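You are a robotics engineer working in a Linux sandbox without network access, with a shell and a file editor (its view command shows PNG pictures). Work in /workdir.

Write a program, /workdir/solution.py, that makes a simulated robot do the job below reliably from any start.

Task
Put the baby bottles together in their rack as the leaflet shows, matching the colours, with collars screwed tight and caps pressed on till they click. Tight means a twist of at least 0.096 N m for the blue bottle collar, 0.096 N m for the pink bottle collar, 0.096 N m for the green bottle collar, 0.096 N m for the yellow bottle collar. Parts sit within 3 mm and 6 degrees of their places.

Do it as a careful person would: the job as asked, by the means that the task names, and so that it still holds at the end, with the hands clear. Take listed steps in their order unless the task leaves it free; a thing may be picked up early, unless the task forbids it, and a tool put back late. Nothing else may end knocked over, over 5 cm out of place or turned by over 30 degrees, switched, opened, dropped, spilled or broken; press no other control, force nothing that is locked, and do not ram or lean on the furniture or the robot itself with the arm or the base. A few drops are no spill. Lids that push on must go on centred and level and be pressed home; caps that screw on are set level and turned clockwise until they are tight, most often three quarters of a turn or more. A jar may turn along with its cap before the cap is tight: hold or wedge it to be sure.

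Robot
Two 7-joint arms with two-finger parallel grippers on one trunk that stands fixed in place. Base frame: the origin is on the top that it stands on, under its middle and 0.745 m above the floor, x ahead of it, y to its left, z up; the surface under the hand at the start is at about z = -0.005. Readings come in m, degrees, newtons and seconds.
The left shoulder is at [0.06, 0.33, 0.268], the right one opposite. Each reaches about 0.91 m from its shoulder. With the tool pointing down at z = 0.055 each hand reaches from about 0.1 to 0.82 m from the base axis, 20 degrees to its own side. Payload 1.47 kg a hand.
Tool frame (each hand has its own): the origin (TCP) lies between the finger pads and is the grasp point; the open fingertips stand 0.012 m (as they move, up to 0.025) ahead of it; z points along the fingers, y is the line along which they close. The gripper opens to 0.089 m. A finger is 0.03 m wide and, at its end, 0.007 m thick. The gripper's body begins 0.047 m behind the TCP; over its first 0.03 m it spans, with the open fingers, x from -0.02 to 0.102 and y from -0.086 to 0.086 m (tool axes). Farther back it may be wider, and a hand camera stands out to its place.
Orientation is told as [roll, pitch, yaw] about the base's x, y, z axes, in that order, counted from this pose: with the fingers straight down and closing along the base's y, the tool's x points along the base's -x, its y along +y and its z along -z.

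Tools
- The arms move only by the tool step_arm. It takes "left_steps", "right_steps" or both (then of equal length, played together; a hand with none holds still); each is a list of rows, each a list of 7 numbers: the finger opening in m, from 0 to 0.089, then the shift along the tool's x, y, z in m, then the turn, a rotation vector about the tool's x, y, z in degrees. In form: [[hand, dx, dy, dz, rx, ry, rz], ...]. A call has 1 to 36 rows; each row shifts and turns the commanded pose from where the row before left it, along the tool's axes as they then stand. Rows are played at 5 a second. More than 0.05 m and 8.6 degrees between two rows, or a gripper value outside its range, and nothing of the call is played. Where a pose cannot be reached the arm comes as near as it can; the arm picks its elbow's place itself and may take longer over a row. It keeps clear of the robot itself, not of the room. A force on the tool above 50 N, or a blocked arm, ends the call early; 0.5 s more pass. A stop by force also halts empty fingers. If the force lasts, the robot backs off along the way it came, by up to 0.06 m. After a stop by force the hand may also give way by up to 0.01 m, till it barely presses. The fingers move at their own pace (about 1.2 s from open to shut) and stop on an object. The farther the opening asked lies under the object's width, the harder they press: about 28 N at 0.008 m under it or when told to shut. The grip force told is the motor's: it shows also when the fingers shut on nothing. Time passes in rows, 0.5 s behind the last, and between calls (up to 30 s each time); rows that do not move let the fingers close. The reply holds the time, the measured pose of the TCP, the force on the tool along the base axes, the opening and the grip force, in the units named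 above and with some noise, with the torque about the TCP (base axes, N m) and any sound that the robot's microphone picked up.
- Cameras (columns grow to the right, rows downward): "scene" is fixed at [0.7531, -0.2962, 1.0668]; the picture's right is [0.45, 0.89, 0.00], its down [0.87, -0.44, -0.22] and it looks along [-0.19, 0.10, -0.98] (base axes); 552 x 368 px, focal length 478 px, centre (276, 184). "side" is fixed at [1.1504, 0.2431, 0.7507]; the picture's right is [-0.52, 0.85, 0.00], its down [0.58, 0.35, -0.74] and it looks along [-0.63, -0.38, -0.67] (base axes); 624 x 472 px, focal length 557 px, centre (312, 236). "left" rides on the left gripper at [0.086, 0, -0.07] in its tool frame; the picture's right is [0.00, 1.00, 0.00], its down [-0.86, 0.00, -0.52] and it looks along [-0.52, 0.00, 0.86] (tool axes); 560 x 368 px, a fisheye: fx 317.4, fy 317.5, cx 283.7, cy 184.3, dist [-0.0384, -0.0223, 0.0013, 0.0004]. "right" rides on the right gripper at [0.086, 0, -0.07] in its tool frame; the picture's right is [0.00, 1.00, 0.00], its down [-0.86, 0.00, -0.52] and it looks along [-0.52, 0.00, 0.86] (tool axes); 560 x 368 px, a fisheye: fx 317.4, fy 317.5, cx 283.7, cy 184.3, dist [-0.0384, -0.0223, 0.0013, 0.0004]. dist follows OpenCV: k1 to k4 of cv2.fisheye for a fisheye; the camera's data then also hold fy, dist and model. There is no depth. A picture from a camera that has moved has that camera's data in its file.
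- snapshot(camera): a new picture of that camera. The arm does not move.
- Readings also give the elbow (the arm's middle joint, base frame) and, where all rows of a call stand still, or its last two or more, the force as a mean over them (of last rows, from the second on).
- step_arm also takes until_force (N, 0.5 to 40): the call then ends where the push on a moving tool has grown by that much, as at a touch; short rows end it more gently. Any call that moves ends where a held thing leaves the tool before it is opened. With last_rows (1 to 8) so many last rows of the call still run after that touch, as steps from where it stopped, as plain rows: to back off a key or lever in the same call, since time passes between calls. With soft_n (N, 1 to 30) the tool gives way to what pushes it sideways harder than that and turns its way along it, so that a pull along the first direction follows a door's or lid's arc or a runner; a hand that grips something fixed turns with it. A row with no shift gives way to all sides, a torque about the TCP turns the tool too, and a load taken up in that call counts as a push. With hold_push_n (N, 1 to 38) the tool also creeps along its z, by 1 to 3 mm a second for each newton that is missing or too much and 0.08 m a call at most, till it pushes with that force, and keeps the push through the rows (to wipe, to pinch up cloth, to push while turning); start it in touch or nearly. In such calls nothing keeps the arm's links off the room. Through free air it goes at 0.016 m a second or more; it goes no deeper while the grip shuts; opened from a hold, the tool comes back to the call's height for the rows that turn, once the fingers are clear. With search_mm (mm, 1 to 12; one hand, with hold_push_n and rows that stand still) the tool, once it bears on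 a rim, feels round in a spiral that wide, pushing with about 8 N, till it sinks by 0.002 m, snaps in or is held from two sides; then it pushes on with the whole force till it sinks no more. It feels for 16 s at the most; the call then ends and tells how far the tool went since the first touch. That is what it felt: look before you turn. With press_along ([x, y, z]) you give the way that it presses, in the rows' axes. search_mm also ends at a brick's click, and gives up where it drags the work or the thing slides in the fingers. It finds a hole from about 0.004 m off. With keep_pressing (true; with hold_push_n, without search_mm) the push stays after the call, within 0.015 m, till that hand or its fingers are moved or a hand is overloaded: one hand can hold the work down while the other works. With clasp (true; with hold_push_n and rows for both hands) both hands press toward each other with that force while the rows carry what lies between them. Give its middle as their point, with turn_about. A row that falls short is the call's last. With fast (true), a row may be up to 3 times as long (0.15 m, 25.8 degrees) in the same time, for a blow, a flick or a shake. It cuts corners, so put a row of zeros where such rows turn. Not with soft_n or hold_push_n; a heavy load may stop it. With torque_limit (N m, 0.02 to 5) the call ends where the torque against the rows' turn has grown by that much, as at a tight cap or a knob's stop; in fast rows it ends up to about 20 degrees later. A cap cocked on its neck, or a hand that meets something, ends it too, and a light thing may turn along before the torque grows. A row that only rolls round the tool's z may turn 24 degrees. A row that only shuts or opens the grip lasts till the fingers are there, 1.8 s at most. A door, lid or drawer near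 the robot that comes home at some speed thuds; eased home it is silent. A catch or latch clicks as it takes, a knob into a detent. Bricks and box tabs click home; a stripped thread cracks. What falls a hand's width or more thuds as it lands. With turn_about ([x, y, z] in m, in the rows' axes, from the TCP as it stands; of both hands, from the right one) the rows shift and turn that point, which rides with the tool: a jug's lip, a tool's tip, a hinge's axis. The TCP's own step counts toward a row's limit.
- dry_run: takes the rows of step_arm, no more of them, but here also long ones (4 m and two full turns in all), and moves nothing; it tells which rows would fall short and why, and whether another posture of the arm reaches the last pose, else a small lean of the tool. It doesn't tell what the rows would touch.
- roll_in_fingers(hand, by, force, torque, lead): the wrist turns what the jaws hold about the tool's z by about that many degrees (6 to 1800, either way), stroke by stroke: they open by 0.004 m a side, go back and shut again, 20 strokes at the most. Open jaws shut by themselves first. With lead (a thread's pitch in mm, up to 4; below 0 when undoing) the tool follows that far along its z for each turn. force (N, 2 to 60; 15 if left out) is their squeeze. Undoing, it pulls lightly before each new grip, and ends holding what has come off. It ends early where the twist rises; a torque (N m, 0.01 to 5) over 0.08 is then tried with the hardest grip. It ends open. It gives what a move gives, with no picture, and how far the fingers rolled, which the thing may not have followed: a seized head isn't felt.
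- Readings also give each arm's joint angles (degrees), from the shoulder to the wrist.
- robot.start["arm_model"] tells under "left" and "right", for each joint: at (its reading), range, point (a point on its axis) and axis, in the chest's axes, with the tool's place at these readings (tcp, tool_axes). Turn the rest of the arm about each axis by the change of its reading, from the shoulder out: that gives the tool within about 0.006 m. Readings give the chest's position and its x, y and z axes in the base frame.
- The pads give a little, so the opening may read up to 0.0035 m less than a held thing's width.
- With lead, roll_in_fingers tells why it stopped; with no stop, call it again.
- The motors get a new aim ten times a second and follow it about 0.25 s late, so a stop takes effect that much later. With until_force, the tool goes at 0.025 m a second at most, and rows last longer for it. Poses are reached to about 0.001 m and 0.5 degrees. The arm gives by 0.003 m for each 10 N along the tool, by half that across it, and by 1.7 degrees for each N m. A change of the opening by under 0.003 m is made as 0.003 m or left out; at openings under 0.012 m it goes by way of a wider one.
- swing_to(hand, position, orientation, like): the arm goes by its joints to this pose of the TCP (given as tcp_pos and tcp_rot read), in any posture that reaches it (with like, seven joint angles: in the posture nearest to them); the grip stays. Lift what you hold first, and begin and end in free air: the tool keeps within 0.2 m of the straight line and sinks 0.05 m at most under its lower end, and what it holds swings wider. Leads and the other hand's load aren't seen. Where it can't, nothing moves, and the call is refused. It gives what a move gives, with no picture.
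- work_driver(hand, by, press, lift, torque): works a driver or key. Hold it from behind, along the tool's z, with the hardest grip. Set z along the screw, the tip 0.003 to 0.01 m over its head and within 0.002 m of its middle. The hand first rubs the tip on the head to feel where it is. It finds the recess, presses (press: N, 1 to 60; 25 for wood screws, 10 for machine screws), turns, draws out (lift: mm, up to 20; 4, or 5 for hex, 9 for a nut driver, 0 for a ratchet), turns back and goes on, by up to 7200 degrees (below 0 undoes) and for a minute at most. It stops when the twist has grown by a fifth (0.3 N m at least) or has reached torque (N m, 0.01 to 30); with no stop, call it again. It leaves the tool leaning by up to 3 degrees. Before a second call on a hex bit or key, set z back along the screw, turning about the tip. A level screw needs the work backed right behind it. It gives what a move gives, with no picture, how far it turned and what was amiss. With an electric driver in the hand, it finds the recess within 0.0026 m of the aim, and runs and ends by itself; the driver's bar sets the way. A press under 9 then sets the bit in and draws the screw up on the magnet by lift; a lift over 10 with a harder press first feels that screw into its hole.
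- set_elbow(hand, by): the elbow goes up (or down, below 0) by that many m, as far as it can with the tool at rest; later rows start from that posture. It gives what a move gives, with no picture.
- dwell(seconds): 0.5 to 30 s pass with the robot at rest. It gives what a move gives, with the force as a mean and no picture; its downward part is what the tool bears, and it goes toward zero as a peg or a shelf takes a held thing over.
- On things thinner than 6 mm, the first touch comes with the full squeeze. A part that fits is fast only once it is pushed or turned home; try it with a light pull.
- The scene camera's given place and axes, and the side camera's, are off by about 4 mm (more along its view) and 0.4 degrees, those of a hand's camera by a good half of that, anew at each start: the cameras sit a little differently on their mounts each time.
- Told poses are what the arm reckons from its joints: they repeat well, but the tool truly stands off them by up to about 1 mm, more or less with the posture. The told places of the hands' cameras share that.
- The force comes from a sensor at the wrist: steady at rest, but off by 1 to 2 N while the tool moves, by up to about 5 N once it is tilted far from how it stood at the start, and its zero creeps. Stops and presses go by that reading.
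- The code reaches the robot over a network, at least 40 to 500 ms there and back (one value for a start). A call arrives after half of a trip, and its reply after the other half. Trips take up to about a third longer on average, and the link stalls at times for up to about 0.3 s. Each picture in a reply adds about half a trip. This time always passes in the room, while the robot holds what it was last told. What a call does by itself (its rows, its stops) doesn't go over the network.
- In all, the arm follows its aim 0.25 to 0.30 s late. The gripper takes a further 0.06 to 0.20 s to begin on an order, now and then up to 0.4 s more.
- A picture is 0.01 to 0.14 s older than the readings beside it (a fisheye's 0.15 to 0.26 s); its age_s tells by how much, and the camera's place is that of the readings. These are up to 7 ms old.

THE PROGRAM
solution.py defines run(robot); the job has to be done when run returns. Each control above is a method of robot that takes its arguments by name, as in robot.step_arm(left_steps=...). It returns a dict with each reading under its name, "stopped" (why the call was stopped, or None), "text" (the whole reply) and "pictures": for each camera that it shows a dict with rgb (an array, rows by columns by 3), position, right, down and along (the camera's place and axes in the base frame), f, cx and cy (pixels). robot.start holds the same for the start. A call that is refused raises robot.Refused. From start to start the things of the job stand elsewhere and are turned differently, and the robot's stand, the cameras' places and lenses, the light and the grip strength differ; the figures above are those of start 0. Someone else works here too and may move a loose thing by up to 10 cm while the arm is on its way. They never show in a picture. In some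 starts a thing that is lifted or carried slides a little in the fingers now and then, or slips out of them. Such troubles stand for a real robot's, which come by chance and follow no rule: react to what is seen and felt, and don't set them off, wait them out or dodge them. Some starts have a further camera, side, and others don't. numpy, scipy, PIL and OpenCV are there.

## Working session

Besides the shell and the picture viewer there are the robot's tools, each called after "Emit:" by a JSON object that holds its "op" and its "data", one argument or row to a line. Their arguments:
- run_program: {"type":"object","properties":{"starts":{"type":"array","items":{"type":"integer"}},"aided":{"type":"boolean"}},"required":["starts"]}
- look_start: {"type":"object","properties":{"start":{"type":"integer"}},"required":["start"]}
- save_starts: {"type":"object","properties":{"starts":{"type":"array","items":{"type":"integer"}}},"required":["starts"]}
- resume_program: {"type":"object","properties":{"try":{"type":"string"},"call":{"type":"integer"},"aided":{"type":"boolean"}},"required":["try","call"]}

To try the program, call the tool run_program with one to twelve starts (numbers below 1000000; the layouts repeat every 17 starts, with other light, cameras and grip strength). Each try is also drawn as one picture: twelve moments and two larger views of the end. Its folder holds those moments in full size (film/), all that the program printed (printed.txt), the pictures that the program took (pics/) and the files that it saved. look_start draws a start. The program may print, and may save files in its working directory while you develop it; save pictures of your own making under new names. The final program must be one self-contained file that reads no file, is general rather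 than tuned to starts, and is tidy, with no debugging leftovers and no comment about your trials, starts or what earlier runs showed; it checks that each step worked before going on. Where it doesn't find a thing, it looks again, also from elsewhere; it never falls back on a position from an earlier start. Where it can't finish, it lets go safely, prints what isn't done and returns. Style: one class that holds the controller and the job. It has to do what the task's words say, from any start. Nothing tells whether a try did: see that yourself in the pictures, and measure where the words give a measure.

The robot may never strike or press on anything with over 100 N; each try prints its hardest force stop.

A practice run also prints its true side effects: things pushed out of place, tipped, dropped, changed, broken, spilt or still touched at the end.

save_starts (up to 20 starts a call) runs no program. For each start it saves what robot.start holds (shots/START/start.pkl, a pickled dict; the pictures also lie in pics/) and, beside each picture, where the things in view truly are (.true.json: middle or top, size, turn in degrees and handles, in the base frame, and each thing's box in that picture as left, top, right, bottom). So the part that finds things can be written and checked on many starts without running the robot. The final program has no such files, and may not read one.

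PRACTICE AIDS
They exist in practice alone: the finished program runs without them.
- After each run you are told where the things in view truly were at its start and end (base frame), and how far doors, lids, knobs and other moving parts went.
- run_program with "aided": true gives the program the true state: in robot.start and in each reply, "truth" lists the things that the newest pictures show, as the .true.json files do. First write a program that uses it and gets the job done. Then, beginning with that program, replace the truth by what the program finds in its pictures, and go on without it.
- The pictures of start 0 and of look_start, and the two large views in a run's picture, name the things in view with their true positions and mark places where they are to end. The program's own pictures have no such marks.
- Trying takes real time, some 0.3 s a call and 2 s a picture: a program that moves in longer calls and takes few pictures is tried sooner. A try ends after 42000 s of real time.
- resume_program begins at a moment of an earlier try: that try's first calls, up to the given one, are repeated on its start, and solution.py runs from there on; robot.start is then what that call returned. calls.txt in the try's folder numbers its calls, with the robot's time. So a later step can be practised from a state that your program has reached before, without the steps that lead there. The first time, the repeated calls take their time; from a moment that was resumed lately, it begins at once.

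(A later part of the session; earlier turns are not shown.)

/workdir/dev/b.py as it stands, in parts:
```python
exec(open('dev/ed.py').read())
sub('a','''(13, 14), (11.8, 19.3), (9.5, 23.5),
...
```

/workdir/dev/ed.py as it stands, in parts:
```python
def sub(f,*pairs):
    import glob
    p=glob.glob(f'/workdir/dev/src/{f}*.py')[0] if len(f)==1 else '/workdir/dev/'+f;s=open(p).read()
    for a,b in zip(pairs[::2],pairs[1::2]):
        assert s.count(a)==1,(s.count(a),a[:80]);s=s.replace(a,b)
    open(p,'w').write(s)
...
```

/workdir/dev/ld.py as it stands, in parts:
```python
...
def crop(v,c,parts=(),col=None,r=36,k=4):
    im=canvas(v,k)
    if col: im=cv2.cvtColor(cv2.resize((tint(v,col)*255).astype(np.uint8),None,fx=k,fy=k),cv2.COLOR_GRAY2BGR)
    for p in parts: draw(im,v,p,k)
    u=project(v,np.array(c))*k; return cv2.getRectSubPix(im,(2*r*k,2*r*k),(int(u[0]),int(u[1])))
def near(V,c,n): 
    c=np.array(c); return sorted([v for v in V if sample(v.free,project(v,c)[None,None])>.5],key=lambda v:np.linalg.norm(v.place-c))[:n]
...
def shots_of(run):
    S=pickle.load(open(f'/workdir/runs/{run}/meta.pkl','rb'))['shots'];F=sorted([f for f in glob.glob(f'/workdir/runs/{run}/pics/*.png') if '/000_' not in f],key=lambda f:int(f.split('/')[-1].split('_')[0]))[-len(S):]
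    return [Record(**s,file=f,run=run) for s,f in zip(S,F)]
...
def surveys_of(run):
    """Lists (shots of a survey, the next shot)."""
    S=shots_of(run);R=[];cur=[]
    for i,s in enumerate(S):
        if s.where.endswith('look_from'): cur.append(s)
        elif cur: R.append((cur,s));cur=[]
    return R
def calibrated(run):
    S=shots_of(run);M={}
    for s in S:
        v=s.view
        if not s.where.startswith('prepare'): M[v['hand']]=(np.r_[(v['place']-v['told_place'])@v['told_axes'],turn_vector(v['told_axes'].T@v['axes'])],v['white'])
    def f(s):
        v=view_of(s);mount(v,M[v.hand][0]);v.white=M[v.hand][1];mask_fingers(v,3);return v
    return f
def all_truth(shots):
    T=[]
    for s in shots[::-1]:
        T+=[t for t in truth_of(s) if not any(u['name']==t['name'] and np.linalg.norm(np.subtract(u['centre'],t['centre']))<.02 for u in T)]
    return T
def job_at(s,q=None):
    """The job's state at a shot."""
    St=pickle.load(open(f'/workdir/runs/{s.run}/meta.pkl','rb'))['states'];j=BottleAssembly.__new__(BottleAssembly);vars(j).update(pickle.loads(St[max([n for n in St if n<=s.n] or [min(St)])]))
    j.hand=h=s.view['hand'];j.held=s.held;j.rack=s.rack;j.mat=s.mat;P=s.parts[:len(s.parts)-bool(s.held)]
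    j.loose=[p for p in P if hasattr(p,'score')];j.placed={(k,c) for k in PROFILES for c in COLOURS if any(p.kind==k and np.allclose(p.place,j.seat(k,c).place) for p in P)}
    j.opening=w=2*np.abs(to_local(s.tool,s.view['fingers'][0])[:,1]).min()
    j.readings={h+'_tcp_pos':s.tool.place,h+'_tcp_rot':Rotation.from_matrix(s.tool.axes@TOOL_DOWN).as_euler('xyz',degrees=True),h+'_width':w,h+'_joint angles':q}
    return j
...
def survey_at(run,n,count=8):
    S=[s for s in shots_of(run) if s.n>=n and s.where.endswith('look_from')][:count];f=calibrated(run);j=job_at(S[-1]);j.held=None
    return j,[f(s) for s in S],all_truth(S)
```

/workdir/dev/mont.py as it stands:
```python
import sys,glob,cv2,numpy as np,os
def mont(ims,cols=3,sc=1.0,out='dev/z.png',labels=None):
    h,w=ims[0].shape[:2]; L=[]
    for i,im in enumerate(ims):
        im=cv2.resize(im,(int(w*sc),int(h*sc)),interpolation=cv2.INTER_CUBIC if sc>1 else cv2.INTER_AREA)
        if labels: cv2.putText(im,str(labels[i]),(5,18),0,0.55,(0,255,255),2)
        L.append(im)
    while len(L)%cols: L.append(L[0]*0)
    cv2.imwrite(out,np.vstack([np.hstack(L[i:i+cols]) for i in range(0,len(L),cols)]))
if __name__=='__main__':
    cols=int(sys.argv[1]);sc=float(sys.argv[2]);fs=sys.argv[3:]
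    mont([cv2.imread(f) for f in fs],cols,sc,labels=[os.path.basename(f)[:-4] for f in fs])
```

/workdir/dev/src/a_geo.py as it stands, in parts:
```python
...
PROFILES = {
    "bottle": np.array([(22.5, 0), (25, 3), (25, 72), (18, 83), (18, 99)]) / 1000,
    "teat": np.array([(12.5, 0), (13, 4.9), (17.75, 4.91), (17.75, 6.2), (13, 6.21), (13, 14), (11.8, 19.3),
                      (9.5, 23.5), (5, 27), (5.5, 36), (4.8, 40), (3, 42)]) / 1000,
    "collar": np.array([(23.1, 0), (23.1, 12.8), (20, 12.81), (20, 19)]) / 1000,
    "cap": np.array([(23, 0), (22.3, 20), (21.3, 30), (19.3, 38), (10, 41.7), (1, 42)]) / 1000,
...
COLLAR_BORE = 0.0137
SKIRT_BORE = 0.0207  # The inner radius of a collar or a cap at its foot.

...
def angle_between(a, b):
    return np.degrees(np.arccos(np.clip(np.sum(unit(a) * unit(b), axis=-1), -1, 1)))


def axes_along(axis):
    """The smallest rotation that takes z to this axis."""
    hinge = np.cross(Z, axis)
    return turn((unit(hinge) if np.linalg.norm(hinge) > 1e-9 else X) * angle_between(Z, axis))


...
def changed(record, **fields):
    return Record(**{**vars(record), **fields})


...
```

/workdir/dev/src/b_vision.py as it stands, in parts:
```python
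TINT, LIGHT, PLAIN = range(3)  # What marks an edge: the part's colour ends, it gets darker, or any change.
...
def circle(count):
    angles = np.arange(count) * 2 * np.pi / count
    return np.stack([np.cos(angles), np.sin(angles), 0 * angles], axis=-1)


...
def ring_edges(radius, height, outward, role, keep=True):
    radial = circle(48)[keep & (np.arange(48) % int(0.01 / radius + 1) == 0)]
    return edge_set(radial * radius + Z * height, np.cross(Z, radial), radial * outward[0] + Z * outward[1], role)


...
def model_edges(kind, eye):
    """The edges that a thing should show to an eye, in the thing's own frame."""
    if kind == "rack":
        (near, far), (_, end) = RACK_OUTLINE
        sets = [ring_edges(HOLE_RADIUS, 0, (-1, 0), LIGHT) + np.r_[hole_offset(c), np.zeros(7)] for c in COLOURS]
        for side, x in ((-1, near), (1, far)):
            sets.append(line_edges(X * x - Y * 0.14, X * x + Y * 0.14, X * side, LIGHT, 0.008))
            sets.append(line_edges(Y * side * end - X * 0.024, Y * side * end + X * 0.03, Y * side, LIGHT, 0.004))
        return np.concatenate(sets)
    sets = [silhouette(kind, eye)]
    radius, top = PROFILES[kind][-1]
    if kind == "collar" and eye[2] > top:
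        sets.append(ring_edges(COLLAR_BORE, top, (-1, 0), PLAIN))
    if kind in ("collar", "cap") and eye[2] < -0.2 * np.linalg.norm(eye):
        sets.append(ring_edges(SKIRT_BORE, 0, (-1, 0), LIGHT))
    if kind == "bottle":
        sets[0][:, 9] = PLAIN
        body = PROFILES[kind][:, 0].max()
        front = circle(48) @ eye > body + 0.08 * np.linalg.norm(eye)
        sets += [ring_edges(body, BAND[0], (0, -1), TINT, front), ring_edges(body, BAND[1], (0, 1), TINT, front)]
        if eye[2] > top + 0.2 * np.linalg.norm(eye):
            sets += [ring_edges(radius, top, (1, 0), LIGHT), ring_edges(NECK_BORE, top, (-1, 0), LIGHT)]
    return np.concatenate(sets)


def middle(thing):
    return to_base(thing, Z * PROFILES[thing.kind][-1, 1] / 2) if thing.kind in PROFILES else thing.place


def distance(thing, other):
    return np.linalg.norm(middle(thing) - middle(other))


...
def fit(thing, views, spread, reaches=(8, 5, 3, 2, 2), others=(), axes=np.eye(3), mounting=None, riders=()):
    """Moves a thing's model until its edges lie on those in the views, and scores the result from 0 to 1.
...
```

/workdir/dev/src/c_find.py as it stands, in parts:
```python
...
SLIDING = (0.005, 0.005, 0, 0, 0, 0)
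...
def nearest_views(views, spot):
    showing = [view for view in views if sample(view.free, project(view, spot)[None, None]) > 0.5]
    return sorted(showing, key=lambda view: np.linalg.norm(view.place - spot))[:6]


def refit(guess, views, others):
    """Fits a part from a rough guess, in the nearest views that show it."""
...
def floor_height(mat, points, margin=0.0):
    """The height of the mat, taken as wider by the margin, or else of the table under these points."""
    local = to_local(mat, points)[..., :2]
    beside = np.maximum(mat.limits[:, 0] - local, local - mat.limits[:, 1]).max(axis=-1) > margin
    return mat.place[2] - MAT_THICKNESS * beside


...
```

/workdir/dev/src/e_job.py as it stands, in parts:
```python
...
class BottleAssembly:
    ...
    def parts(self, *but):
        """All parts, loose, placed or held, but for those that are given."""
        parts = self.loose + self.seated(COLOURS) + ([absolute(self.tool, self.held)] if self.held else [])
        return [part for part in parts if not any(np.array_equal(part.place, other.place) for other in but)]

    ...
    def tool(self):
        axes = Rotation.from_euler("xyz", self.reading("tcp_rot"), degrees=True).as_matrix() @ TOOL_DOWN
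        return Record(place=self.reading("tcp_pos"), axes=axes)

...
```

```bash
cd /workdir && mv dev/drop.txt dev/drop_off.txt; cat dev/lg.sh; cat dev/ld.py; grep -n "PLAN.*collar pink\|MISHAP\|FORCED\|=====.*collar pink" runs/024_start141/log.txt | cut -c1-200
```

```text
# lg.sh run "kind colour" nth [regex]
awk -v k="===== $2" -v m=$3 '/^=====/{on=0} index($0,k)==1{n++; if(n==m)on=1} on' /workdir/runs/$1/log.txt | grep -E "${4:-.}" | grep -v -E "survey|^     |SURVEY" | sed -E 's/stopped in row/ST/; s/\((right|left) hand\)//; s/ q \[[^]]*\]//; s/the force on the tool/F/; s/; the commanded pose.*//; s/, / /g; s/  +/ /g; s/0\.([0-9]{2})/.\1/g; s/ t[0-9.]+ / /' | cut -c1-${W:-170}
import pickle,sys,glob,numpy as np,cv2
sys.path.insert(0,'/workdir/dev')
from mont import mont
for f in sorted(glob.glob('/workdir/dev/src/*.py')): exec(compile(open(f).read(),f,'exec'))
np.set_printoptions(precision=4,suppress=True,linewidth=180)
def things(p):
    T=p['truth']; return T['things'] if isinstance(T,dict) else T
def toolpose(p):
    h=p['cam'];r=p['read']; return np.array(r[h+'_tcp_pos']),Rotation.from_euler('xyz',r[h+'_tcp_rot'],degrees=True).as_matrix()@TOOL_DOWN
def canvas(v,k=2): return cv2.resize((255*(np.clip(v.rgb[:,:,::-1],0,255)/255.)**0.75).astype(np.uint8),None,fx=k,fy=k,interpolation=cv2.INTER_CUBIC)
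def dots(im,uv,col=(0,0,255),k=2,r=1):
    for u in uv.reshape(-1,2): cv2.circle(im,(int(round((u[0]*k+(k-1)/2)*8)),int(round((u[1]*k+(k-1)/2)*8))),r*8,col,-1,cv2.LINE_AA,3)
def mkview(p):
    h=p['cam'];t,R=toolpose(p); v=make_view(p,h,Record(place=t,axes=R),p['read'][h+'_width']); v.tag=p['tag']; v.truth=things(p) if p.get('truth') else None; v.tool=Record(place=t,axes=R); return v
def load_survey(d):
    S=[p for p in pickle.load(open(d+'/shots.pkl','rb')) if p['cam'] in SIDES]
    V=[mkview(p) for p in S]
    rack=fit(find_rack(V[:1],0.03),V[:1],[.02,.02,.02,0,0,5],(10,6,4,2,2)); s0=rack.score; racks={};M={}
    for h in SIDES:
        m=M[h]=np.zeros(6);W=[v for v in V if v.hand==h]
        racks[h]=fit(rack,W,[.02,.02,.02,0,0,5],(14,10,7,5,3,2,2,2),mounting=m)
        for v in W: mask_fingers(v,2)
    T={}
    for v in V:
        for t in v.truth:
            if not any(k[0]==t['name'] and np.linalg.norm(np.array(k[1])-t['centre'])<0.02 for k in T): T[(t['name'],tuple(t['centre']))]=t
    return V,racks,M,list(T.values()),s0
def kindcol(t):
    w=t['name'].split(); return w[-1],('tan' if w[-1]=='teat' else w[0])
def prep(d):
    V,R,M,T,s0=load_survey(d)
    for h in SIDES:
        W=[v for v in V if v.hand==h];w=white_of(R[h],W)
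        for v in W: v.white=w
    return V,R,T
def compare(p,T):
    L=[t for t in T if kindcol(t)==(p.kind,p.colour)]
    if not L: return None,np.zeros(3)+9,0
    t=min(L,key=lambda t:np.linalg.norm(middle(p)-t['centre']));return t,(middle(p)-t['centre'])*1000,angle_between(p.axes[:,2],Z)-t['tilt']
def draw(im,v,p,k=2,others=()):
    e=model_edges(p.kind,to_local(p,v.place))
    for r,c in ((0,(0,0,255)),(1,(255,0,0)),(2,(0,255,255))): dots(im,project(v,to_base(p,e[e[:,9]==r,:3])),c,k)
def crop(v,c,parts=(),col=None,r=36,k=4):
    im=canvas(v,k)
    if col: im=cv2.cvtColor(cv2.resize((tint(v,col)*255).astype(np.uint8),None,fx=k,fy=k),cv2.COLOR_GRAY2BGR)
    for p in parts: draw(im,v,p,k)
    u=project(v,np.array(c))*k; return cv2.getRectSubPix(im,(2*r*k,2*r*k),(int(u[0]),int(u[1])))
def near(V,c,n): 
    c=np.array(c); return sorted([v for v in V if sample(v.free,project(v,c)[None,None])>.5],key=lambda v:np.linalg.norm(v.place-c))[:n]
def arms_of(s): return {h:Record(chest=np.array(s['chest position']),**{k:np.array(v) for k,v in s['arm_model'][h].items()}) for h in SIDES}
def start_of(i): return pickle.load(open(f'/workdir/shots/{i}/start.pkl','rb'))
def fixedview(p):
    v=make_view({**p,'fy':p['f'],'dist':[1/3,2/15,17/315,62/2835]},'fixed',Record(place=np.array([0,0,-50.]),axes=np.eye(3)),0.05);v.free[:]=1;return v
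def boxes(im,v,T,B,k=1,col=(0,0,255)):
    for b in B:
        u=project(v,to_base(T,grid(*b)))*k
        for a in range(8):
            for d in (1,2,4):
                if not a&d: cv2.line(im,tuple(u[a].round().astype(int)),tuple(u[a|d].round().astype(int)),col,1)
def shots_of(run):
    S=pickle.load(open(f'/workdir/runs/{run}/meta.pkl','rb'))['shots'];F=sorted([f for f in glob.glob(f'/workdir/runs/{run}/pics/*.png') if '/000_' not in f],key=lambda f:int(f.split('/')[-1].split('_')[0]))[-len(S):]
    return [Record(**s,file=f,run=run) for s,f in zip(S,F)]
def view_of(s):
    v=Record(**s.view,tints={},rgb=cv2.GaussianBlur(np.float32(cv2.imread(s.file)[:,:,::-1]),(0,0),0.6));mask_fingers(v,3);return v
def truth_of(s): return things(dict(truth=s.truth))
def held_of(s,v):
    p=absolute(s.tool,s.held);w=2*np.abs(to_local(s.tool,v.fingers[0])[:,1]).min();y=s.held.axes[1];p.squash=np.eye(3)-(1-min(w/s.held.grip.width,1))*np.outer(y,y);return p
def draw(im,v,p,k=2,others=()):
    e=model_edges(p.kind,to_local(p,v.place))
    for r,c in ((0,(0,0,255)),(1,(255,0,0)),(2,(0,255,255))): dots(im,project(v,to_base(p,e[e[:,9]==r,:3]@getattr(p,'squash',np.eye(3)))),c,k)
def surveys_of(run):
    """Lists (shots of a survey, the next shot)."""
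    S=shots_of(run);R=[];cur=[]
    for i,s in enumerate(S):
        if s.where.endswith('look_from'): cur.append(s)
        elif cur: R.append((cur,s));cur=[]
    return R
def calibrated(run):
    S=shots_of(run);M={}
    for s in S:
        v=s.view
        if not s.where.startswith('prepare'): M[v['hand']]=(np.r_[(v['place']-v['told_place'])@v['told_axes'],turn_vector(v['told_axes'].T@v['axes'])],v['white'])
    def f(s):
        v=view_of(s);mount(v,M[v.hand][0]);v.white=M[v.hand][1];mask_fingers(v,3);return v
    return f
def all_truth(shots):
    T=[]
    for s in shots[::-1]:
        T+=[t for t in truth_of(s) if not any(u['name']==t['name'] and np.linalg.norm(np.subtract(u['centre'],t['centre']))<.02 for u in T)]
    return T
def job_at(s,q=None):
    """The job's state at a shot."""
    St=pickle.load(open(f'/workdir/runs/{s.run}/meta.pkl','rb'))['states'];j=BottleAssembly.__new__(BottleAssembly);vars(j).update(pickle.loads(St[max([n for n in St if n<=s.n] or [min(St)])]))
    j.hand=h=s.view['hand'];j.held=s.held;j.rack=s.rack;j.mat=s.mat;P=s.parts[:len(s.parts)-bool(s.held)]
    j.loose=[p for p in P if hasattr(p,'score')];j.placed={(k,c) for k in PROFILES for c in COLOURS if any(p.kind==k and np.allclose(p.place,j.seat(k,c).place) for p in P)}
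    j.opening=w=2*np.abs(to_local(s.tool,s.view['fingers'][0])[:,1]).min()
    j.readings={h+'_tcp_pos':s.tool.place,h+'_tcp_rot':Rotation.from_matrix(s.tool.axes@TOOL_DOWN).as_euler('xyz',degrees=True),h+'_width':w,h+'_joint angles':q}
    return j
class Refused(Exception): pass
def survey_at(run,n,count=8):
    S=[s for s in shots_of(run) if s.n>=n and s.where.endswith('look_from')][:count];f=calibrated(run);j=job_at(S[-1]);j.held=None
    return j,[f(s) for s in S],all_truth(S)
63:FORCED DROP 0.86
67:MISHAP it slipped out of the fingers
370:FORCED DROP 0.22
374:MISHAP it slipped out of the fingers
627:===== collar pink call 564
628:PLAN right collar pink [ 0.515  -0.3132  0.0184] tilt 0.0 score 0.89 ERR [-0.   0.8  0.4] truetilt 0 yaw 178.0 lean 0 cost 0 room 0.0180 direct True
648:FORCED DROP 0.46
652:MISHAP it slipped out of the fingers
690:===== collar pink call 627
691:PLAN right collar pink [ 0.5466 -0.2439  0.0184] tilt 0.0 score 0.57 ERR [-0.4  0.1  0.4] truetilt 180 yaw -56.0 lean 0 cost 6 room 0.0174 direct True
700:PLAN right collar pink [ 0.5455 -0.245   0.0248] tilt 21.1 score 0.75 ERR [-1.5 -1.   6.8] truetilt 180 yaw -56.0 lean 0 cost 79 room 0.0142 direct False
718:MISHAP it slipped out of the fingers
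757:===== collar pink call 692
758:PLAN right collar pink [ 0.5512 -0.239   0.0184] tilt 0.0 score 0.54 ERR [0.2 1.  0.4] truetilt 180 yaw -57.0 lean 0 cost 6 room 0.0137 direct True
772:PLAN right collar pink [ 0.549  -0.2412  0.0225] tilt 12.3 score 0.61 ERR [-2.  -1.2  4.5] truetilt 180 yaw -57.0 lean 0 cost 72 room 0.0150 direct False
815:PLAN right collar pink [ 0.5412 -0.325   0.0259] tilt 20.6 score 0.78 ERR [ 0.2 -1.   7.9] truetilt 180 yaw -57.0 lean 0 cost 68 room 0.0180 direct False
860:PLAN right collar pink [ 0.5354 -0.325   0.0258] tilt 20.5 score 0.75 ERR [ 0.4 -1.   7.8] truetilt 180 yaw -152.0 lean 0 cost 65 room 0.0133 direct False
879:PLAN right collar pink [ 0.5366 -0.3266  0.0277] tilt 25.8 score 0.47 ERR [ 1.6 -2.6  9.7] truetilt 180 yaw -152.0 lean 0 cost 70 room 0.0180 direct False
891:PLAN right collar pink [ 0.5372 -0.3248  0.0289] tilt 32.5 score 0.78 ERR [ 2.2 -0.8 10.9] truetilt 180 yaw -152.0 lean 0 cost 70 room 0.0180 direct False
934:PLAN right collar pink [ 0.5273 -0.3258  0.0279] tilt 26.8 score 0.77 ERR [-0.7 -0.8  9.9] truetilt 180 yaw 74.0 lean 0 cost 65 room 0.0180 direct False
979:MISHAP found no grip that fits its place
1015:===== collar pink call 961
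1016:PLAN right collar pink [ 0.5325 -0.3235  0.0184] tilt 0.0 score 0.57 ERR [ 0.5 -1.5  0.4] truetilt 180 yaw 15.0 lean 0 cost 3 room 0.0180 direct True
1024:PLAN right collar pink [ 0.5328 -0.3221  0.0273] tilt 25.2 score 0.69 ERR [ 0.8 -0.1  9.3] truetilt 180 yaw 15.0 lean 0 cost 67 room 0.0152 direct False
1067:PLAN right collar pink [ 0.5398 -0.3214  0.0275] tilt 25.4 score 0.72 ERR [1.8 0.6 9.5] truetilt 180 yaw 78.0 lean 0 cost 70 room 0.0180 direct False
1076:PLAN right collar pink [ 0.5388 -0.3213  0.0184] tilt 0.0 score 0.77 ERR [0.8 0.7 0.4] truetilt 180 yaw 78.0 lean 0 cost 6 room 0.0180 direct True
1083:PLAN right collar pink [ 0.5384 -0.3214  0.0245] tilt 19.2 score 0.59 ERR [0.4 0.6 6.5] truetilt 180 yaw 78.0 lean 0 cost 64 room 0.0158 direct False
1095:PLAN right collar pink [ 0.5396 -0.3233  0.0267] tilt 23.5 score 0.53 ERR [ 1.6 -1.3  8.7] truetilt 180 yaw 78.0 lean 0 cost 71 room 0.0105 direct False
1112:PLAN right collar pink [ 0.5397 -0.3256  0.0293] tilt 35.0 score 0.40 ERR [ 1.7 -3.6 11.3] truetilt 180 yaw 78.0 lean 0 cost 68 room 0.0180 direct False
1129:MISHAP found no grip that fits its place
1388:FORCED DROP 0.25
1392:MISHAP it slipped out of the fingers
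1554:===== collar pink call 1461
1555:PLAN right collar pink [ 0.5393 -0.3215  0.0261] tilt 20.8 score 0.74 ERR [ 0.3 -0.5  8.1] truetilt 180 yaw 78.0 lean 0 cost 69 room 0.0180 direct False
1596:PLAN right collar pink [ 0.5631 -0.314   0.0184] tilt 0.0 score 0.59 ERR [-0.9 -1.   0.4] truetilt 180 yaw 133.0 lean 0 cost 5 room 0.0180 direct True
1649:MISHAP it does not go into its place
1675:===== collar pink call 1600
1676:PLAN right collar pink [ 0.5612 -0.3109  0.0184] tilt 0.0 score 0.60 ERR [-0.8 -0.9  0.4] truetilt 180 yaw 74.0 lean 0 cost 4 room 0.0180 direct True
1685:PLAN right collar pink [ 0.5626 -0.3104  0.0265] tilt 23.7 score 0.70 ERR [ 0.6 -0.4  8.5] truetilt 180 yaw 74.0 lean 0 cost 66 room 0.0180 direct False
1702:PLAN right collar pink [ 0.5643 -0.3135  0.0285] tilt 29.9 score 0.43 ERR [ 2.3 -3.5 10.5] truetilt 180 yaw 74.0 lean 0 cost 66 room 0.0180 direct False
1714:PLAN right collar pink [ 0.5655 -0.313   0.0292] tilt 33.1 score 0.46 ERR [ 3.5 -3.  11.2] truetilt 180 yaw 74.0 lean 0 cost 66 room 0.0180 direct False
1721:PLAN right collar pink [ 0.5629 -0.3097  0.0184] tilt 0.0 score 0.70 ERR [0.9 0.3 0.4] truetilt 180 yaw 74.0 lean 0 cost 3 room 0.0180 direct True
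1728:PLAN right collar pink [ 0.5615 -0.3113  0.0231] tilt 9.6 score 0.64 ERR [-0.5 -1.3  5.1] truetilt 180 yaw 74.0 lean 0 cost 65 room 0.0180 direct False
1735:PLAN right collar pink [ 0.5641 -0.3103  0.0184] tilt 0.0 score 0.68 ERR [ 2.1 -0.3  0.4] truetilt 180 yaw 74.0 lean 0 cost 4 room 0.0180 direct True
1742:MISHAP found no grip that fits its place
```

```bash
cd /workdir && export OMP_NUM_THREADS=1 OPENBLAS_NUM_THREADS=1 && cat > dev/t_inv.py <<'E'
exec(open('dev/ld.py').read())
run='024_start141'
j,V,T=survey_at(run,590)
t=[t for t in T if t['name'].startswith('pink') and 'collar' in t['name']][0]; print(t)
c=np.array(t['centre'])
up=Record(kind='collar',colour='pink',place=c-Z*.0095,axes=np.eye(3))
dn=Record(kind='collar',colour='pink',place=c+Z*.0095,axes=axes_along(-Z))
a,b=refit(up,V,[]),refit(dn,V,[])
print(a.score,middle(a)-c,angle_between(a.axes[:,2],Z)); print(b.score,middle(b)-c,angle_between(b.axes[:,2],Z))
f=calibrated(run)
S=[s for s in shots_of(run) if 627<=s.n<692 and 'pick' in s.where]
W=near(V,c,4)+[f(s) for s in S[:4]]
ims=[crop(v,c,r=30 if i<4 else 60,k=6 if i<4 else 3) for i,v in enumerate(W)]+[crop(v,c,[dn],r=30 if i<4 else 60,k=6 if i<4 else 3) for i,v in enumerate(W)]
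mont(ims,4)
E
python dev/t_inv.py; cat dev/mont.py
```

```text
{'name': 'pink bottle collar', 'centre': [0.551, -0.24, 0.018], 'size': [0.047, 0.047, 0.019], 'yaw': -57.0, 'tilt': 180, 'foot_top_z': [0.009, 0.028]}
0.7422257270836039 [-0.0047 -0.0044  0.0092] 21.724043034268362
0.6421202632301971 [-0.004  -0.0022  0.0041] 160.0836133633416
import sys,glob,cv2,numpy as np,os
def mont(ims,cols=3,sc=1.0,out='dev/z.png',labels=None):
    h,w=ims[0].shape[:2]; L=[]
    for i,im in enumerate(ims):
        im=cv2.resize(im,(int(w*sc),int(h*sc)),interpolation=cv2.INTER_CUBIC if sc>1 else cv2.INTER_AREA)
        if labels: cv2.putText(im,str(labels[i]),(5,18),0,0.55,(0,255,255),2)
        L.append(im)
    while len(L)%cols: L.append(L[0]*0)
    cv2.imwrite(out,np.vstack([np.hstack(L[i:i+cols]) for i in range(0,len(L),cols)]))
if __name__=='__main__':
    cols=int(sys.argv[1]);sc=float(sys.argv[2]);fs=sys.argv[3:]
    mont([cv2.imread(f) for f in fs],cols,sc,labels=[os.path.basename(f)[:-4] for f in fs])
```

View /workdir/dev/z.png

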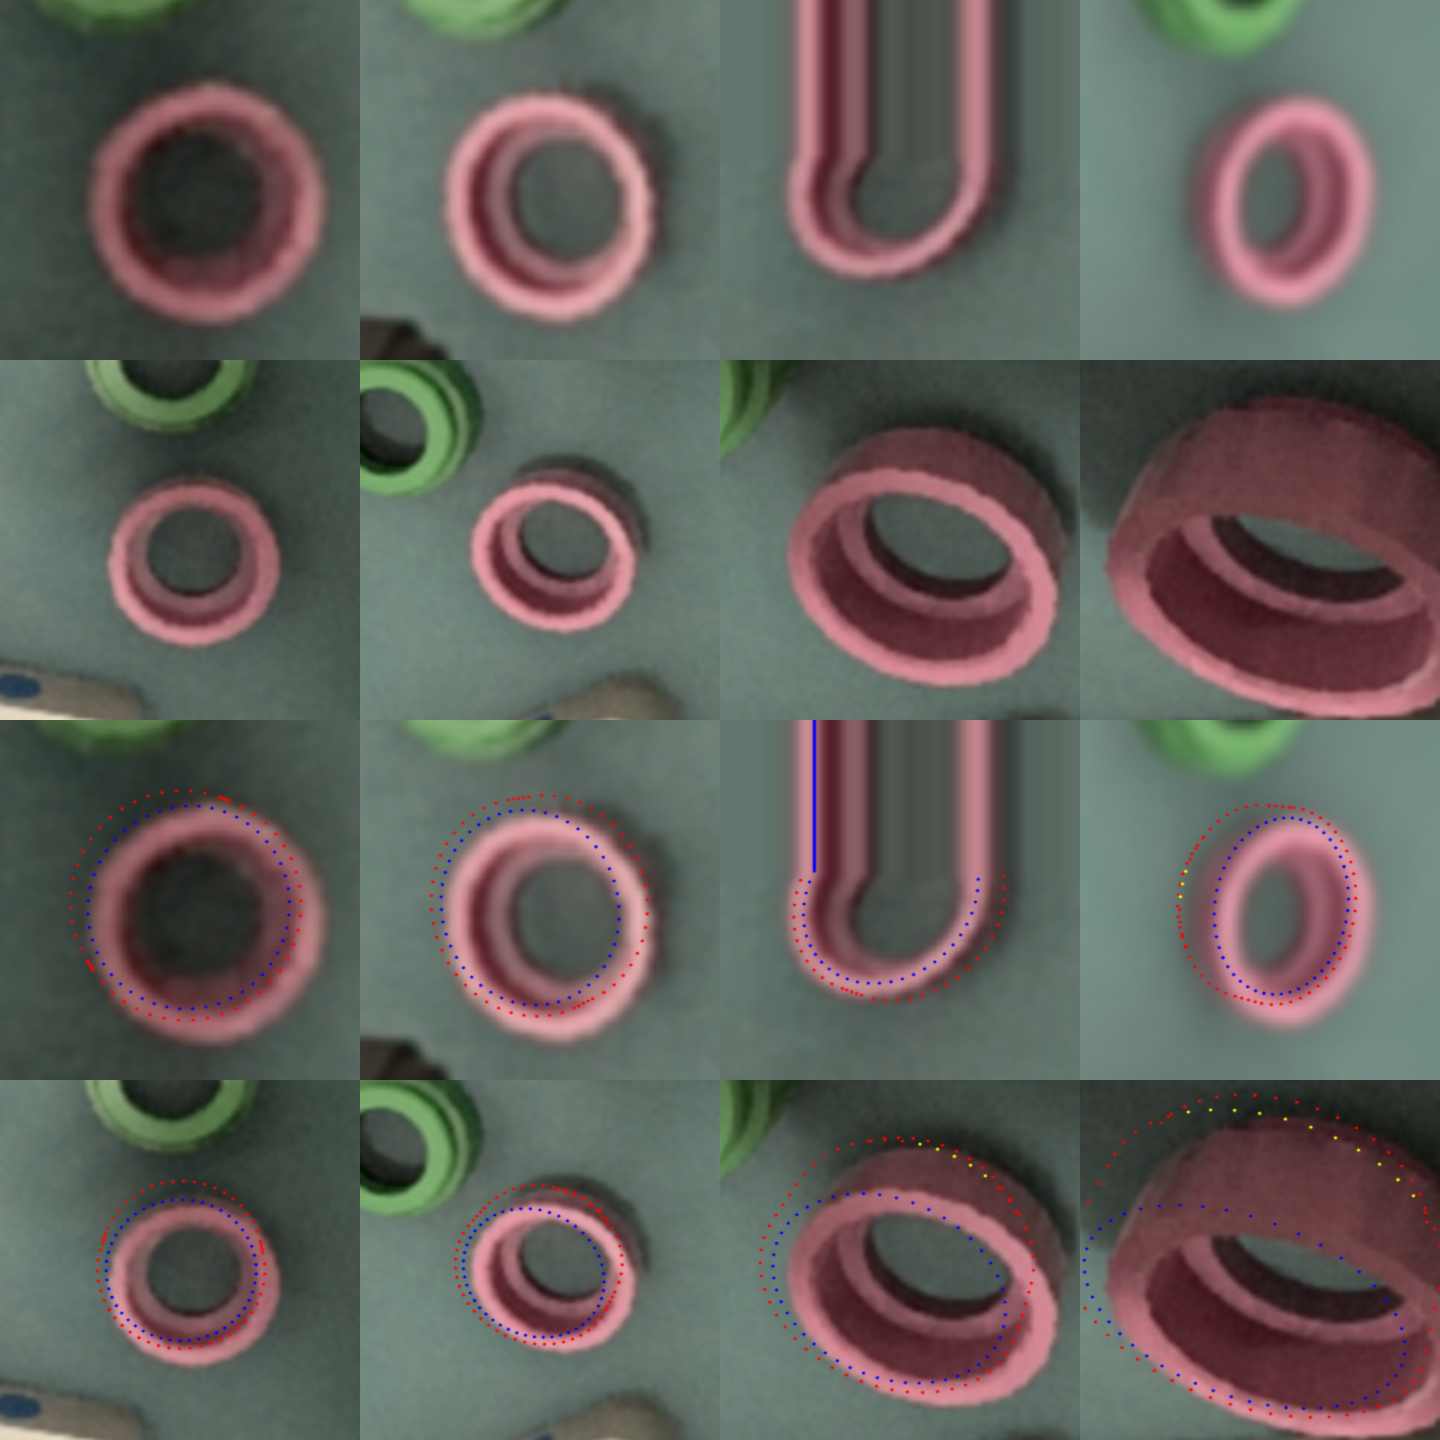

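```bash
cd /workdir && export OMP_NUM_THREADS=1 OPENBLAS_NUM_THREADS=1 && cat > dev/t_inv.py <<'E'
exec(open('dev/ld.py').read())
run='024_start141'
f=calibrated(run)
for cur,nxt in surveys_of(run):
    T=all_truth(cur)
    L=[t for t in T if t['name'].startswith('pink') and 'collar' in t['name'] and t['tilt']>170]
    if not L: continue
    c=np.array(L[0]['centre']); V=[f(s) for s in cur]
    up=Record(kind='collar',colour='pink',place=c-Z*.0095,axes=np.eye(3))
    dn=Record(kind='collar',colour='pink',place=c+Z*.0095,axes=axes_along(-Z))
    a=refit(up,V,[]); o=f'{cur[0].n} up {a.score:.2f} t{angle_between(a.axes[:,2],Z):.0f} z{(middle(a)-c)[2]*1000:.0f} |'
    for SKIRT_BORE in (0.0175,0.018,0.0185,0.019,0.0195,0.0207):
        b=refit(dn,V,[]); o+=f' {b.score:.2f} t{angle_between(b.axes[:,2],Z):.0f} z{(middle(b)-c)[2]*1000:.0f} |'
    print(o)
E
python dev/t_inv.py; cat dev/t_flip.py
```

```text
587 up 0.75 t24 z9 | 0.75 t177 z2 | 0.77 t178 z1 | 0.78 t179 z1 | 0.76 t179 z2 | 0.73 t179 z2 | 0.64 t171 z4 |
652 up 0.74 t24 z9 | 0.75 t177 z2 | 0.76 t179 z2 | 0.75 t179 z2 | 0.72 t179 z2 | 0.69 t178 z3 | 0.61 t165 z5 |
727 up 0.79 t20 z9 | 0.80 t175 z2 | 0.80 t177 z2 | 0.80 t180 z1 | 0.78 t178 z1 | 0.74 t177 z2 | 0.67 t168 z5 |
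777 up 0.79 t20 z9 | 0.80 t176 z2 | 0.79 t178 z2 | 0.78 t179 z2 | 0.78 t178 z2 | 0.73 t177 z2 | 0.61 t172 z4 |
844 up 0.77 t22 z9 | 0.79 t175 z2 | 0.79 t177 z2 | 0.77 t179 z2 | 0.77 t179 z2 | 0.74 t177 z2 | 0.67 t170 z5 |
894 up 0.75 t23 z9 | 0.78 t175 z2 | 0.79 t177 z2 | 0.78 t179 z2 | 0.76 t178 z2 | 0.74 t177 z2 | 0.65 t170 z5 |
921 up 0.76 t24 z9 | 0.76 t175 z2 | 0.77 t177 z2 | 0.76 t179 z2 | 0.76 t178 z2 | 0.73 t177 z3 | 0.68 t169 z6 |
992 up 0.80 t21 z9 | 0.79 t175 z2 | 0.80 t177 z2 | 0.77 t179 z2 | 0.77 t178 z1 | 0.74 t177 z2 | 0.62 t174 z4 |
1058 up 0.78 t21 z9 | 0.78 t176 z2 | 0.78 t178 z2 | 0.76 t180 z2 | 0.75 t178 z2 | 0.74 t177 z2 | 0.63 t171 z5 |
1300 up 0.82 t23 z9 | 0.80 t176 z2 | 0.80 t178 z2 | 0.80 t179 z2 | 0.79 t178 z2 | 0.76 t177 z2 | 0.63 t173 z3 |
1356 up 0.78 t21 z9 | 0.79 t176 z2 | 0.78 t177 z2 | 0.76 t179 z2 | 0.75 t178 z2 | 0.73 t177 z2 | 0.63 t170 z5 |
1490 up 0.80 t20 z9 | 0.81 t176 z2 | 0.81 t178 z2 | 0.81 t180 z2 | 0.79 t178 z2 | 0.76 t177 z2 | 0.65 t172 z4 |
1572 up 0.80 t20 z9 | 0.81 t176 z2 | 0.82 t178 z2 | 0.81 t179 z2 | 0.79 t178 z2 | 0.75 t177 z2 | 0.65 t172 z4 |
1646 up 0.81 t20 z9 | 0.82 t177 z2 | 0.80 t178 z2 | 0.80 t180 z2 | 0.77 t178 z2 | 0.75 t177 z2 | 0.65 t173 z4 |
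exec(open('dev/t_map.py').read().split("if __name__=='__main__':\n    st")[0])
def seq(a):
    st,kind,tilt,x,y,yaw=a;j=one(st,True);done=STEPS[:STEPS.index((kind,'green'))];j.placed=set(done);t0=time.time()
    p=place_part(j,kind,x,y,tilt,yaw);K=list(PROFILES)
    j.loose=[q for q in j.loose if K.index(q.kind)>K.index(kind) and np.linalg.norm(q.place-p.place)>.06]+[p];o=str(a);k,c=kind,'green'
    try:
        for it in range(7):
            p=j.choose(j.seat(k,c),0);j.hand=p.hand;j.loose=[q for q in j.loose if q is not p.part];j.held=in_fingers(relative(p.pose,p.part),p.grip)
            w=j.plan_seating(k,c) if p.direct else None;o+=f' | {p.part.kind} L{angle_between(p.part.axes[:,2],-p.pose.axes[:,2]):.0f} r{p.room*1000:.0f}'
            if w: o+=' OK';break
            w=j.plan_aside(j.seat(k,c));q=let_go(absolute(w.pose,j.held),j.mat);o+=f' aside t{angle_between(absolute(w.pose,j.held).axes[:,2],Z):.0f} r{w.room*1000:.0f}';j.loose.append(q);j.held=None
    except RuntimeError as e: o+=f' FAIL {e}'
    return o+f' [{time.time()-t0:.0f}s]'
if __name__=='__main__':
    A=[(8,k,t,x,y,yaw) for k,t in (('cap',180),('collar',180),('collar',90),('bottle',180),('cap',95),('bottle',90),('teat',111)) for x,y,yaw in ((.1,.25,30),(.15,-.05,200))]
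    for o in Pool(2).imap(seq,A): print(o,flush=True)
```

```bash
cd /workdir && export OMP_NUM_THREADS=1 OPENBLAS_NUM_THREADS=1 && cp -r dev/src dev/bak/src_024 && cat dev/ed.py && python - <<'E'
exec(open('dev/ed.py').read())
sub('a',"SKIRT_BORE = 0.0207  # The inner radius of a collar or a cap at its foot.",'SKIRT_BORES = {"collar": 0.0185, "cap": 0.0207}  # Their inner radii at the foot.')
sub('b','''    if kind in ("collar", "cap") and eye[2] < -0.2 * np.linalg.norm(eye):
        sets.append(ring_edges(SKIRT_BORE, 0, (-1, 0), LIGHT))''','''    if kind in SKIRT_BORES and eye[2] < -0.2 * np.linalg.norm(eye):
        sets.append(ring_edges(SKIRT_BORES[kind], 0, (-1, 0), LIGHT))''')
E
cat > dev/t_inv2.py <<'E'
exec(open('dev/ld.py').read())
from multiprocessing import Pool
def both(p,V,j):
    foot=np.append(middle(p)[:2],floor_height(j.mat,middle(p)));h=PROFILES[p.kind][-1,1];O=[q for q in j.parts() if distance(q,p)>.02]
    return [fit(changed(p,place=a,axes=b),V,SLIDING,(4,2,2),O).score for a,b in ((foot,np.eye(3)),(foot+Z*h,axes_along(-Z)))]
def one(run):
    f=calibrated(run);S=shots_of(run);R=[]
    cur,nxt=surveys_of(run)[0];V=[f(s) for s in cur];j=job_at(nxt)
    for p in j.loose:
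        if angle_between(p.axes[:,2],Z)<35:
            W=nearest_views(V,middle(p));R.append((p.kind,'survey',run,p.colour,angle_between(p.axes[:,2],Z),*both(p,W,j)))
            if p.kind in ('collar','cap'):
                P=[s for s in S if s.job==(p.kind,p.colour) and s.where.startswith('pick')][:3]
                if len(P)==3 and np.linalg.norm(P[2].tool.place-middle(p))<.04:
                    Q=[f(s) for s in P];j2=job_at(P[0])
                    for n in (1,2,3): R.append((p.kind,f'follow{n}',run,p.colour,angle_between(p.axes[:,2],Z),*both(p,W[:4]+Q[:n][-2:],j2)))
    return R
if __name__=='__main__':
    runs=[d.split('/')[-1] for d in sorted(glob.glob('runs/022_*')+glob.glob('runs/023_*'))]
    R=sum(Pool(2).map(one,runs),[])
    for k in sorted({r[:2] for r in R}):
        L=sorted([r for r in R if r[:2]==k],key=lambda r:r[5]-r[6]);d=np.array([r[5]-r[6] for r in L])
        print(k,len(L),np.percentile(d,[0,10,50,90]).round(2),[(r[2][-3:],r[3],round(r[4]),round(r[5],2),round(r[6],2)) for r in L[:3]])
E
time python dev/t_inv2.py
```

```text
def sub(f,*pairs):
    import glob
    p=glob.glob(f'/workdir/dev/src/{f}*.py')[0] if len(f)==1 else '/workdir/dev/'+f;s=open(p).read()
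    for a,b in zip(pairs[::2],pairs[1::2]):
        assert s.count(a)==1,(s.count(a),a[:80]);s=s.replace(a,b)
    open(p,'w').write(s)
def redef(f,text):
    """Replaces each function or method given in text (appends after the previous one if new)."""
    import glob,re
    p=glob.glob(f'/workdir/dev/src/{f}*.py')[0];s=open(p).read();text=text.strip('\n');ind=text[:len(text)-len(text.lstrip())];end=len(s.rstrip('\n'))
    for d in re.split(r'\n+(?='+ind+'def )',text):
        name=re.match(r'\s*def (\w+)',d)[1];m=re.search(r'^'+ind+'def '+name+r'\(.*(?:\n+'+ind+r' .*)*',s,re.M)
        if m: s=s[:m.start()]+d+s[m.end():];end=m.start()+len(d)
        else: d=('\n\n' if ind else '\n\n\n')+d;s=s[:end]+d+s[end:];end+=len(d)
    open(p,'w').write(s)
('bottle', 'survey') 62 [0.13 0.53 0.58 0.63] [('104', 'yellow', 1, 0.42, 0.29), ('113', 'blue', 1, 0.48, 0.29), ('113', 'pink', 0, 0.71, 0.23)]
('cap', 'follow1') 68 [-0.12 -0.01  0.48  0.66] [('105', 'blue', 23, 0.34, 0.47), ('114', 'green', 20, 0.42, 0.47), ('117', 'green', 19, 0.45, 0.51)]
('cap', 'follow2') 68 [-0.11 -0.02  0.52  0.66] [('105', 'blue', 23, 0.32, 0.44), ('117', 'green', 19, 0.41, 0.49), ('112', 'green', 19, 0.4, 0.47)]
('cap', 'follow3') 68 [-0.1  -0.03  0.54  0.67] [('112', 'green', 19, 0.38, 0.48), ('105', 'green', 19, 0.36, 0.45), ('105', 'blue', 23, 0.33, 0.4)]
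('cap', 'survey') 68 [-0.11  0.01  0.42  0.6 ] [('114', 'green', 20, 0.39, 0.49), ('115', 'green', 19, 0.5, 0.54), ('105', 'blue', 23, 0.47, 0.52)]
('collar', 'follow1') 68 [-0.1  -0.05  0.45  0.57] [('118', 'yellow', 2, 0.45, 0.56), ('112', 'pink', 20, 0.5, 0.58), ('117', 'pink', 22, 0.5, 0.57)]
('collar', 'follow2') 68 [-0.13 -0.05  0.5   0.56] [('118', 'yellow', 2, 0.41, 0.54), ('112', 'yellow', 20, 0.55, 0.67), ('112', 'pink', 20, 0.44, 0.56)]
('collar', 'follow3') 68 [-0.14 -0.06  0.52  0.58] [('106', 'yellow', 20, 0.56, 0.7), ('112', 'yellow', 20, 0.49, 0.63), ('112', 'pink', 20, 0.41, 0.53)]
('collar', 'survey') 68 [-0.14 -0.03  0.39  0.57] [('112', 'pink', 20, 0.51, 0.65), ('112', 'yellow', 20, 0.58, 0.7), ('118', 'yellow', 2, 0.5, 0.6)]
('teat', 'survey') 68 [0.1  0.23 0.66 0.75] [('116', 'tan', 1, 0.47, 0.36), ('117', 'tan', 29, 0.48, 0.36), ('108', 'tan', 32, 0.52, 0.39)]
real	0m41.693s
user	1m6.630s
sys	0m1.456s
```

```bash
cd /workdir && export OMP_NUM_THREADS=1 OPENBLAS_NUM_THREADS=1 && cat > dev/t_inv.py <<'E'
exec(open('dev/ld.py').read())
_me=model_edges;LEDGE=None
def model_edges(kind,eye):
    e=_me(kind,eye)
    if LEDGE and kind=='collar' and eye[2]<-0.4*np.linalg.norm(eye):
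        e=np.vstack([e,ring_edges(COLLAR_BORE,LEDGE,(-1,0),LIGHT,circle(48)@eye<0)])
    return e
def both(p,V,j):
    foot=np.append(middle(p)[:2],floor_height(j.mat,middle(p)));h=PROFILES[p.kind][-1,1];O=[q for q in j.parts() if distance(q,p)>.03]
    return [fit(changed(p,place=a,axes=b),V,SLIDING,(4,2,2),O).score for a,b in ((foot,np.eye(3)),(foot+Z*h,axes_along(-Z)))]
run='024_start141'
f=calibrated(run);C=[]
for cur,nxt in surveys_of(run):
    T=all_truth(cur)
    L=[t for t in T if t['name'].startswith('pink') and 'collar' in t['name'] and t['tilt']>170]
    if not L: continue
    c=np.array(L[0]['centre']); V=[f(s) for s in cur];j=job_at(nxt)
    a=refit(Record(kind='collar',colour='pink',place=c-Z*.0095,axes=np.eye(3)),V,[]);C.append(('inv',a,a.views,j))
C=C[::3]
for d in sorted(glob.glob('runs/022_*')+glob.glob('runs/023_*')):
    run=d.split('/')[-1];f=calibrated(run);cur,nxt=surveys_of(run)[0];j=job_at(nxt)
    for p in j.loose:
        if p.kind=='collar' and angle_between(p.axes[:,2],Z)>1: C.append((run[-3:],p,nearest_views([f(s) for s in cur],middle(p)),j))
for n,p,V,j in C:
    o=f'{n} tilt {angle_between(p.axes[:,2],Z):.0f} {p.score:.2f} up {both(p,V,j)[0]:.2f} inv'
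    for LEDGE in (None,.011,.0128,.0145,.016): o+=f' {both(p,V,j)[1]:.2f}'
    print(o)
E
python dev/t_inv.py; python dev/t_flip.py
```

```text
inv tilt 24 0.75 up 0.54 inv 0.79 0.81 0.81 0.81 0.80
inv tilt 20 0.79 up 0.58 inv 0.83 0.85 0.85 0.83 0.81
inv tilt 24 0.76 up 0.58 inv 0.79 0.81 0.81 0.80 0.79
inv tilt 23 0.82 up 0.60 inv 0.83 0.85 0.85 0.85 0.83
inv tilt 20 0.80 up 0.63 inv 0.83 0.84 0.85 0.84 0.82
103 tilt 15 0.94 up 0.70 inv 0.71 0.65 0.65 0.66 0.65
104 tilt 16 0.85 up 0.66 inv 0.65 0.59 0.60 0.61 0.61
105 tilt 18 0.89 up 0.61 inv 0.69 0.63 0.63 0.64 0.64
106 tilt 20 0.87 up 0.62 inv 0.68 0.63 0.63 0.63 0.64
112 tilt 20 0.90 up 0.51 inv 0.65 0.59 0.60 0.60 0.60
112 tilt 20 0.89 up 0.58 inv 0.70 0.65 0.65 0.65 0.65
113 tilt 12 0.84 up 0.59 inv 0.65 0.59 0.60 0.60 0.60
114 tilt 20 0.90 up 0.62 inv 0.65 0.61 0.60 0.60 0.60
116 tilt 12 0.86 up 0.65 inv 0.67 0.60 0.61 0.61 0.62
117 tilt 22 0.87 up 0.53 inv 0.61 0.55 0.56 0.56 0.56
118 tilt 2 0.85 up 0.50 inv 0.60 0.56 0.55 0.55 0.56
(8, 'cap', 180, 0.1, 0.25, 30) | cap L120 r18 aside t90 r18 | cap L30 r18 OK [2s]
(8, 'cap', 180, 0.15, -0.05, 200) | cap L120 r18 aside t90 r18 | cap L30 r18 OK [2s]
(8, 'collar', 180, 0.1, 0.25, 30) | collar L120 r18 aside t90 r18 | collar L30 r18 OK [1s]
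(8, 'collar', 180, 0.15, -0.05, 200) | collar L120 r18 aside t90 r18 | collar L30 r18 OK [3s]
(8, 'collar', 90, 0.1, 0.25, 30) | collar L60 r18 aside t15 r18 | collar L0 r18 OK [1s]
(8, 'collar', 90, 0.15, -0.05, 200) | collar L60 r15 aside t20 r12 | collar L0 r18 OK [2s]
(8, 'bottle', 180, 0.1, 0.25, 30) | bottle L120 r17 aside t90 r18 | bottle L30 r17 OK [5s]
(8, 'bottle', 180, 0.15, -0.05, 200) | bottle L120 r13 aside t90 r18 | bottle L30 r17 OK [5s]
(8, 'cap', 95, 0.1, 0.25, 30) | cap L60 r18 aside t15 r18 | cap L0 r18 OK [2s]
(8, 'cap', 95, 0.15, -0.05, 200) | cap L68 r13 aside t90 r18 | cap L30 r18 OK [2s]
(8, 'bottle', 90, 0.1, 0.25, 30) | cap L0 r6 aside t0 r18 | bottle L60 r18 aside t0 r18 | bottle L0 r18 OK [10s]
(8, 'bottle', 90, 0.15, -0.05, 200) | bottle L60 r12 aside t90 r18 | bottle L30 r9 OK [2s]
(8, 'teat', 111, 0.1, 0.25, 30) | teat L75 r18 aside t30 r18 | teat L0 r18 OK [2s]
(8, 'teat', 111, 0.15, -0.05, 200) | teat L75 r14 aside t90 r18 | teat L45 r13 aside t10 r15 | teat L0 r18 OK [11s]
```

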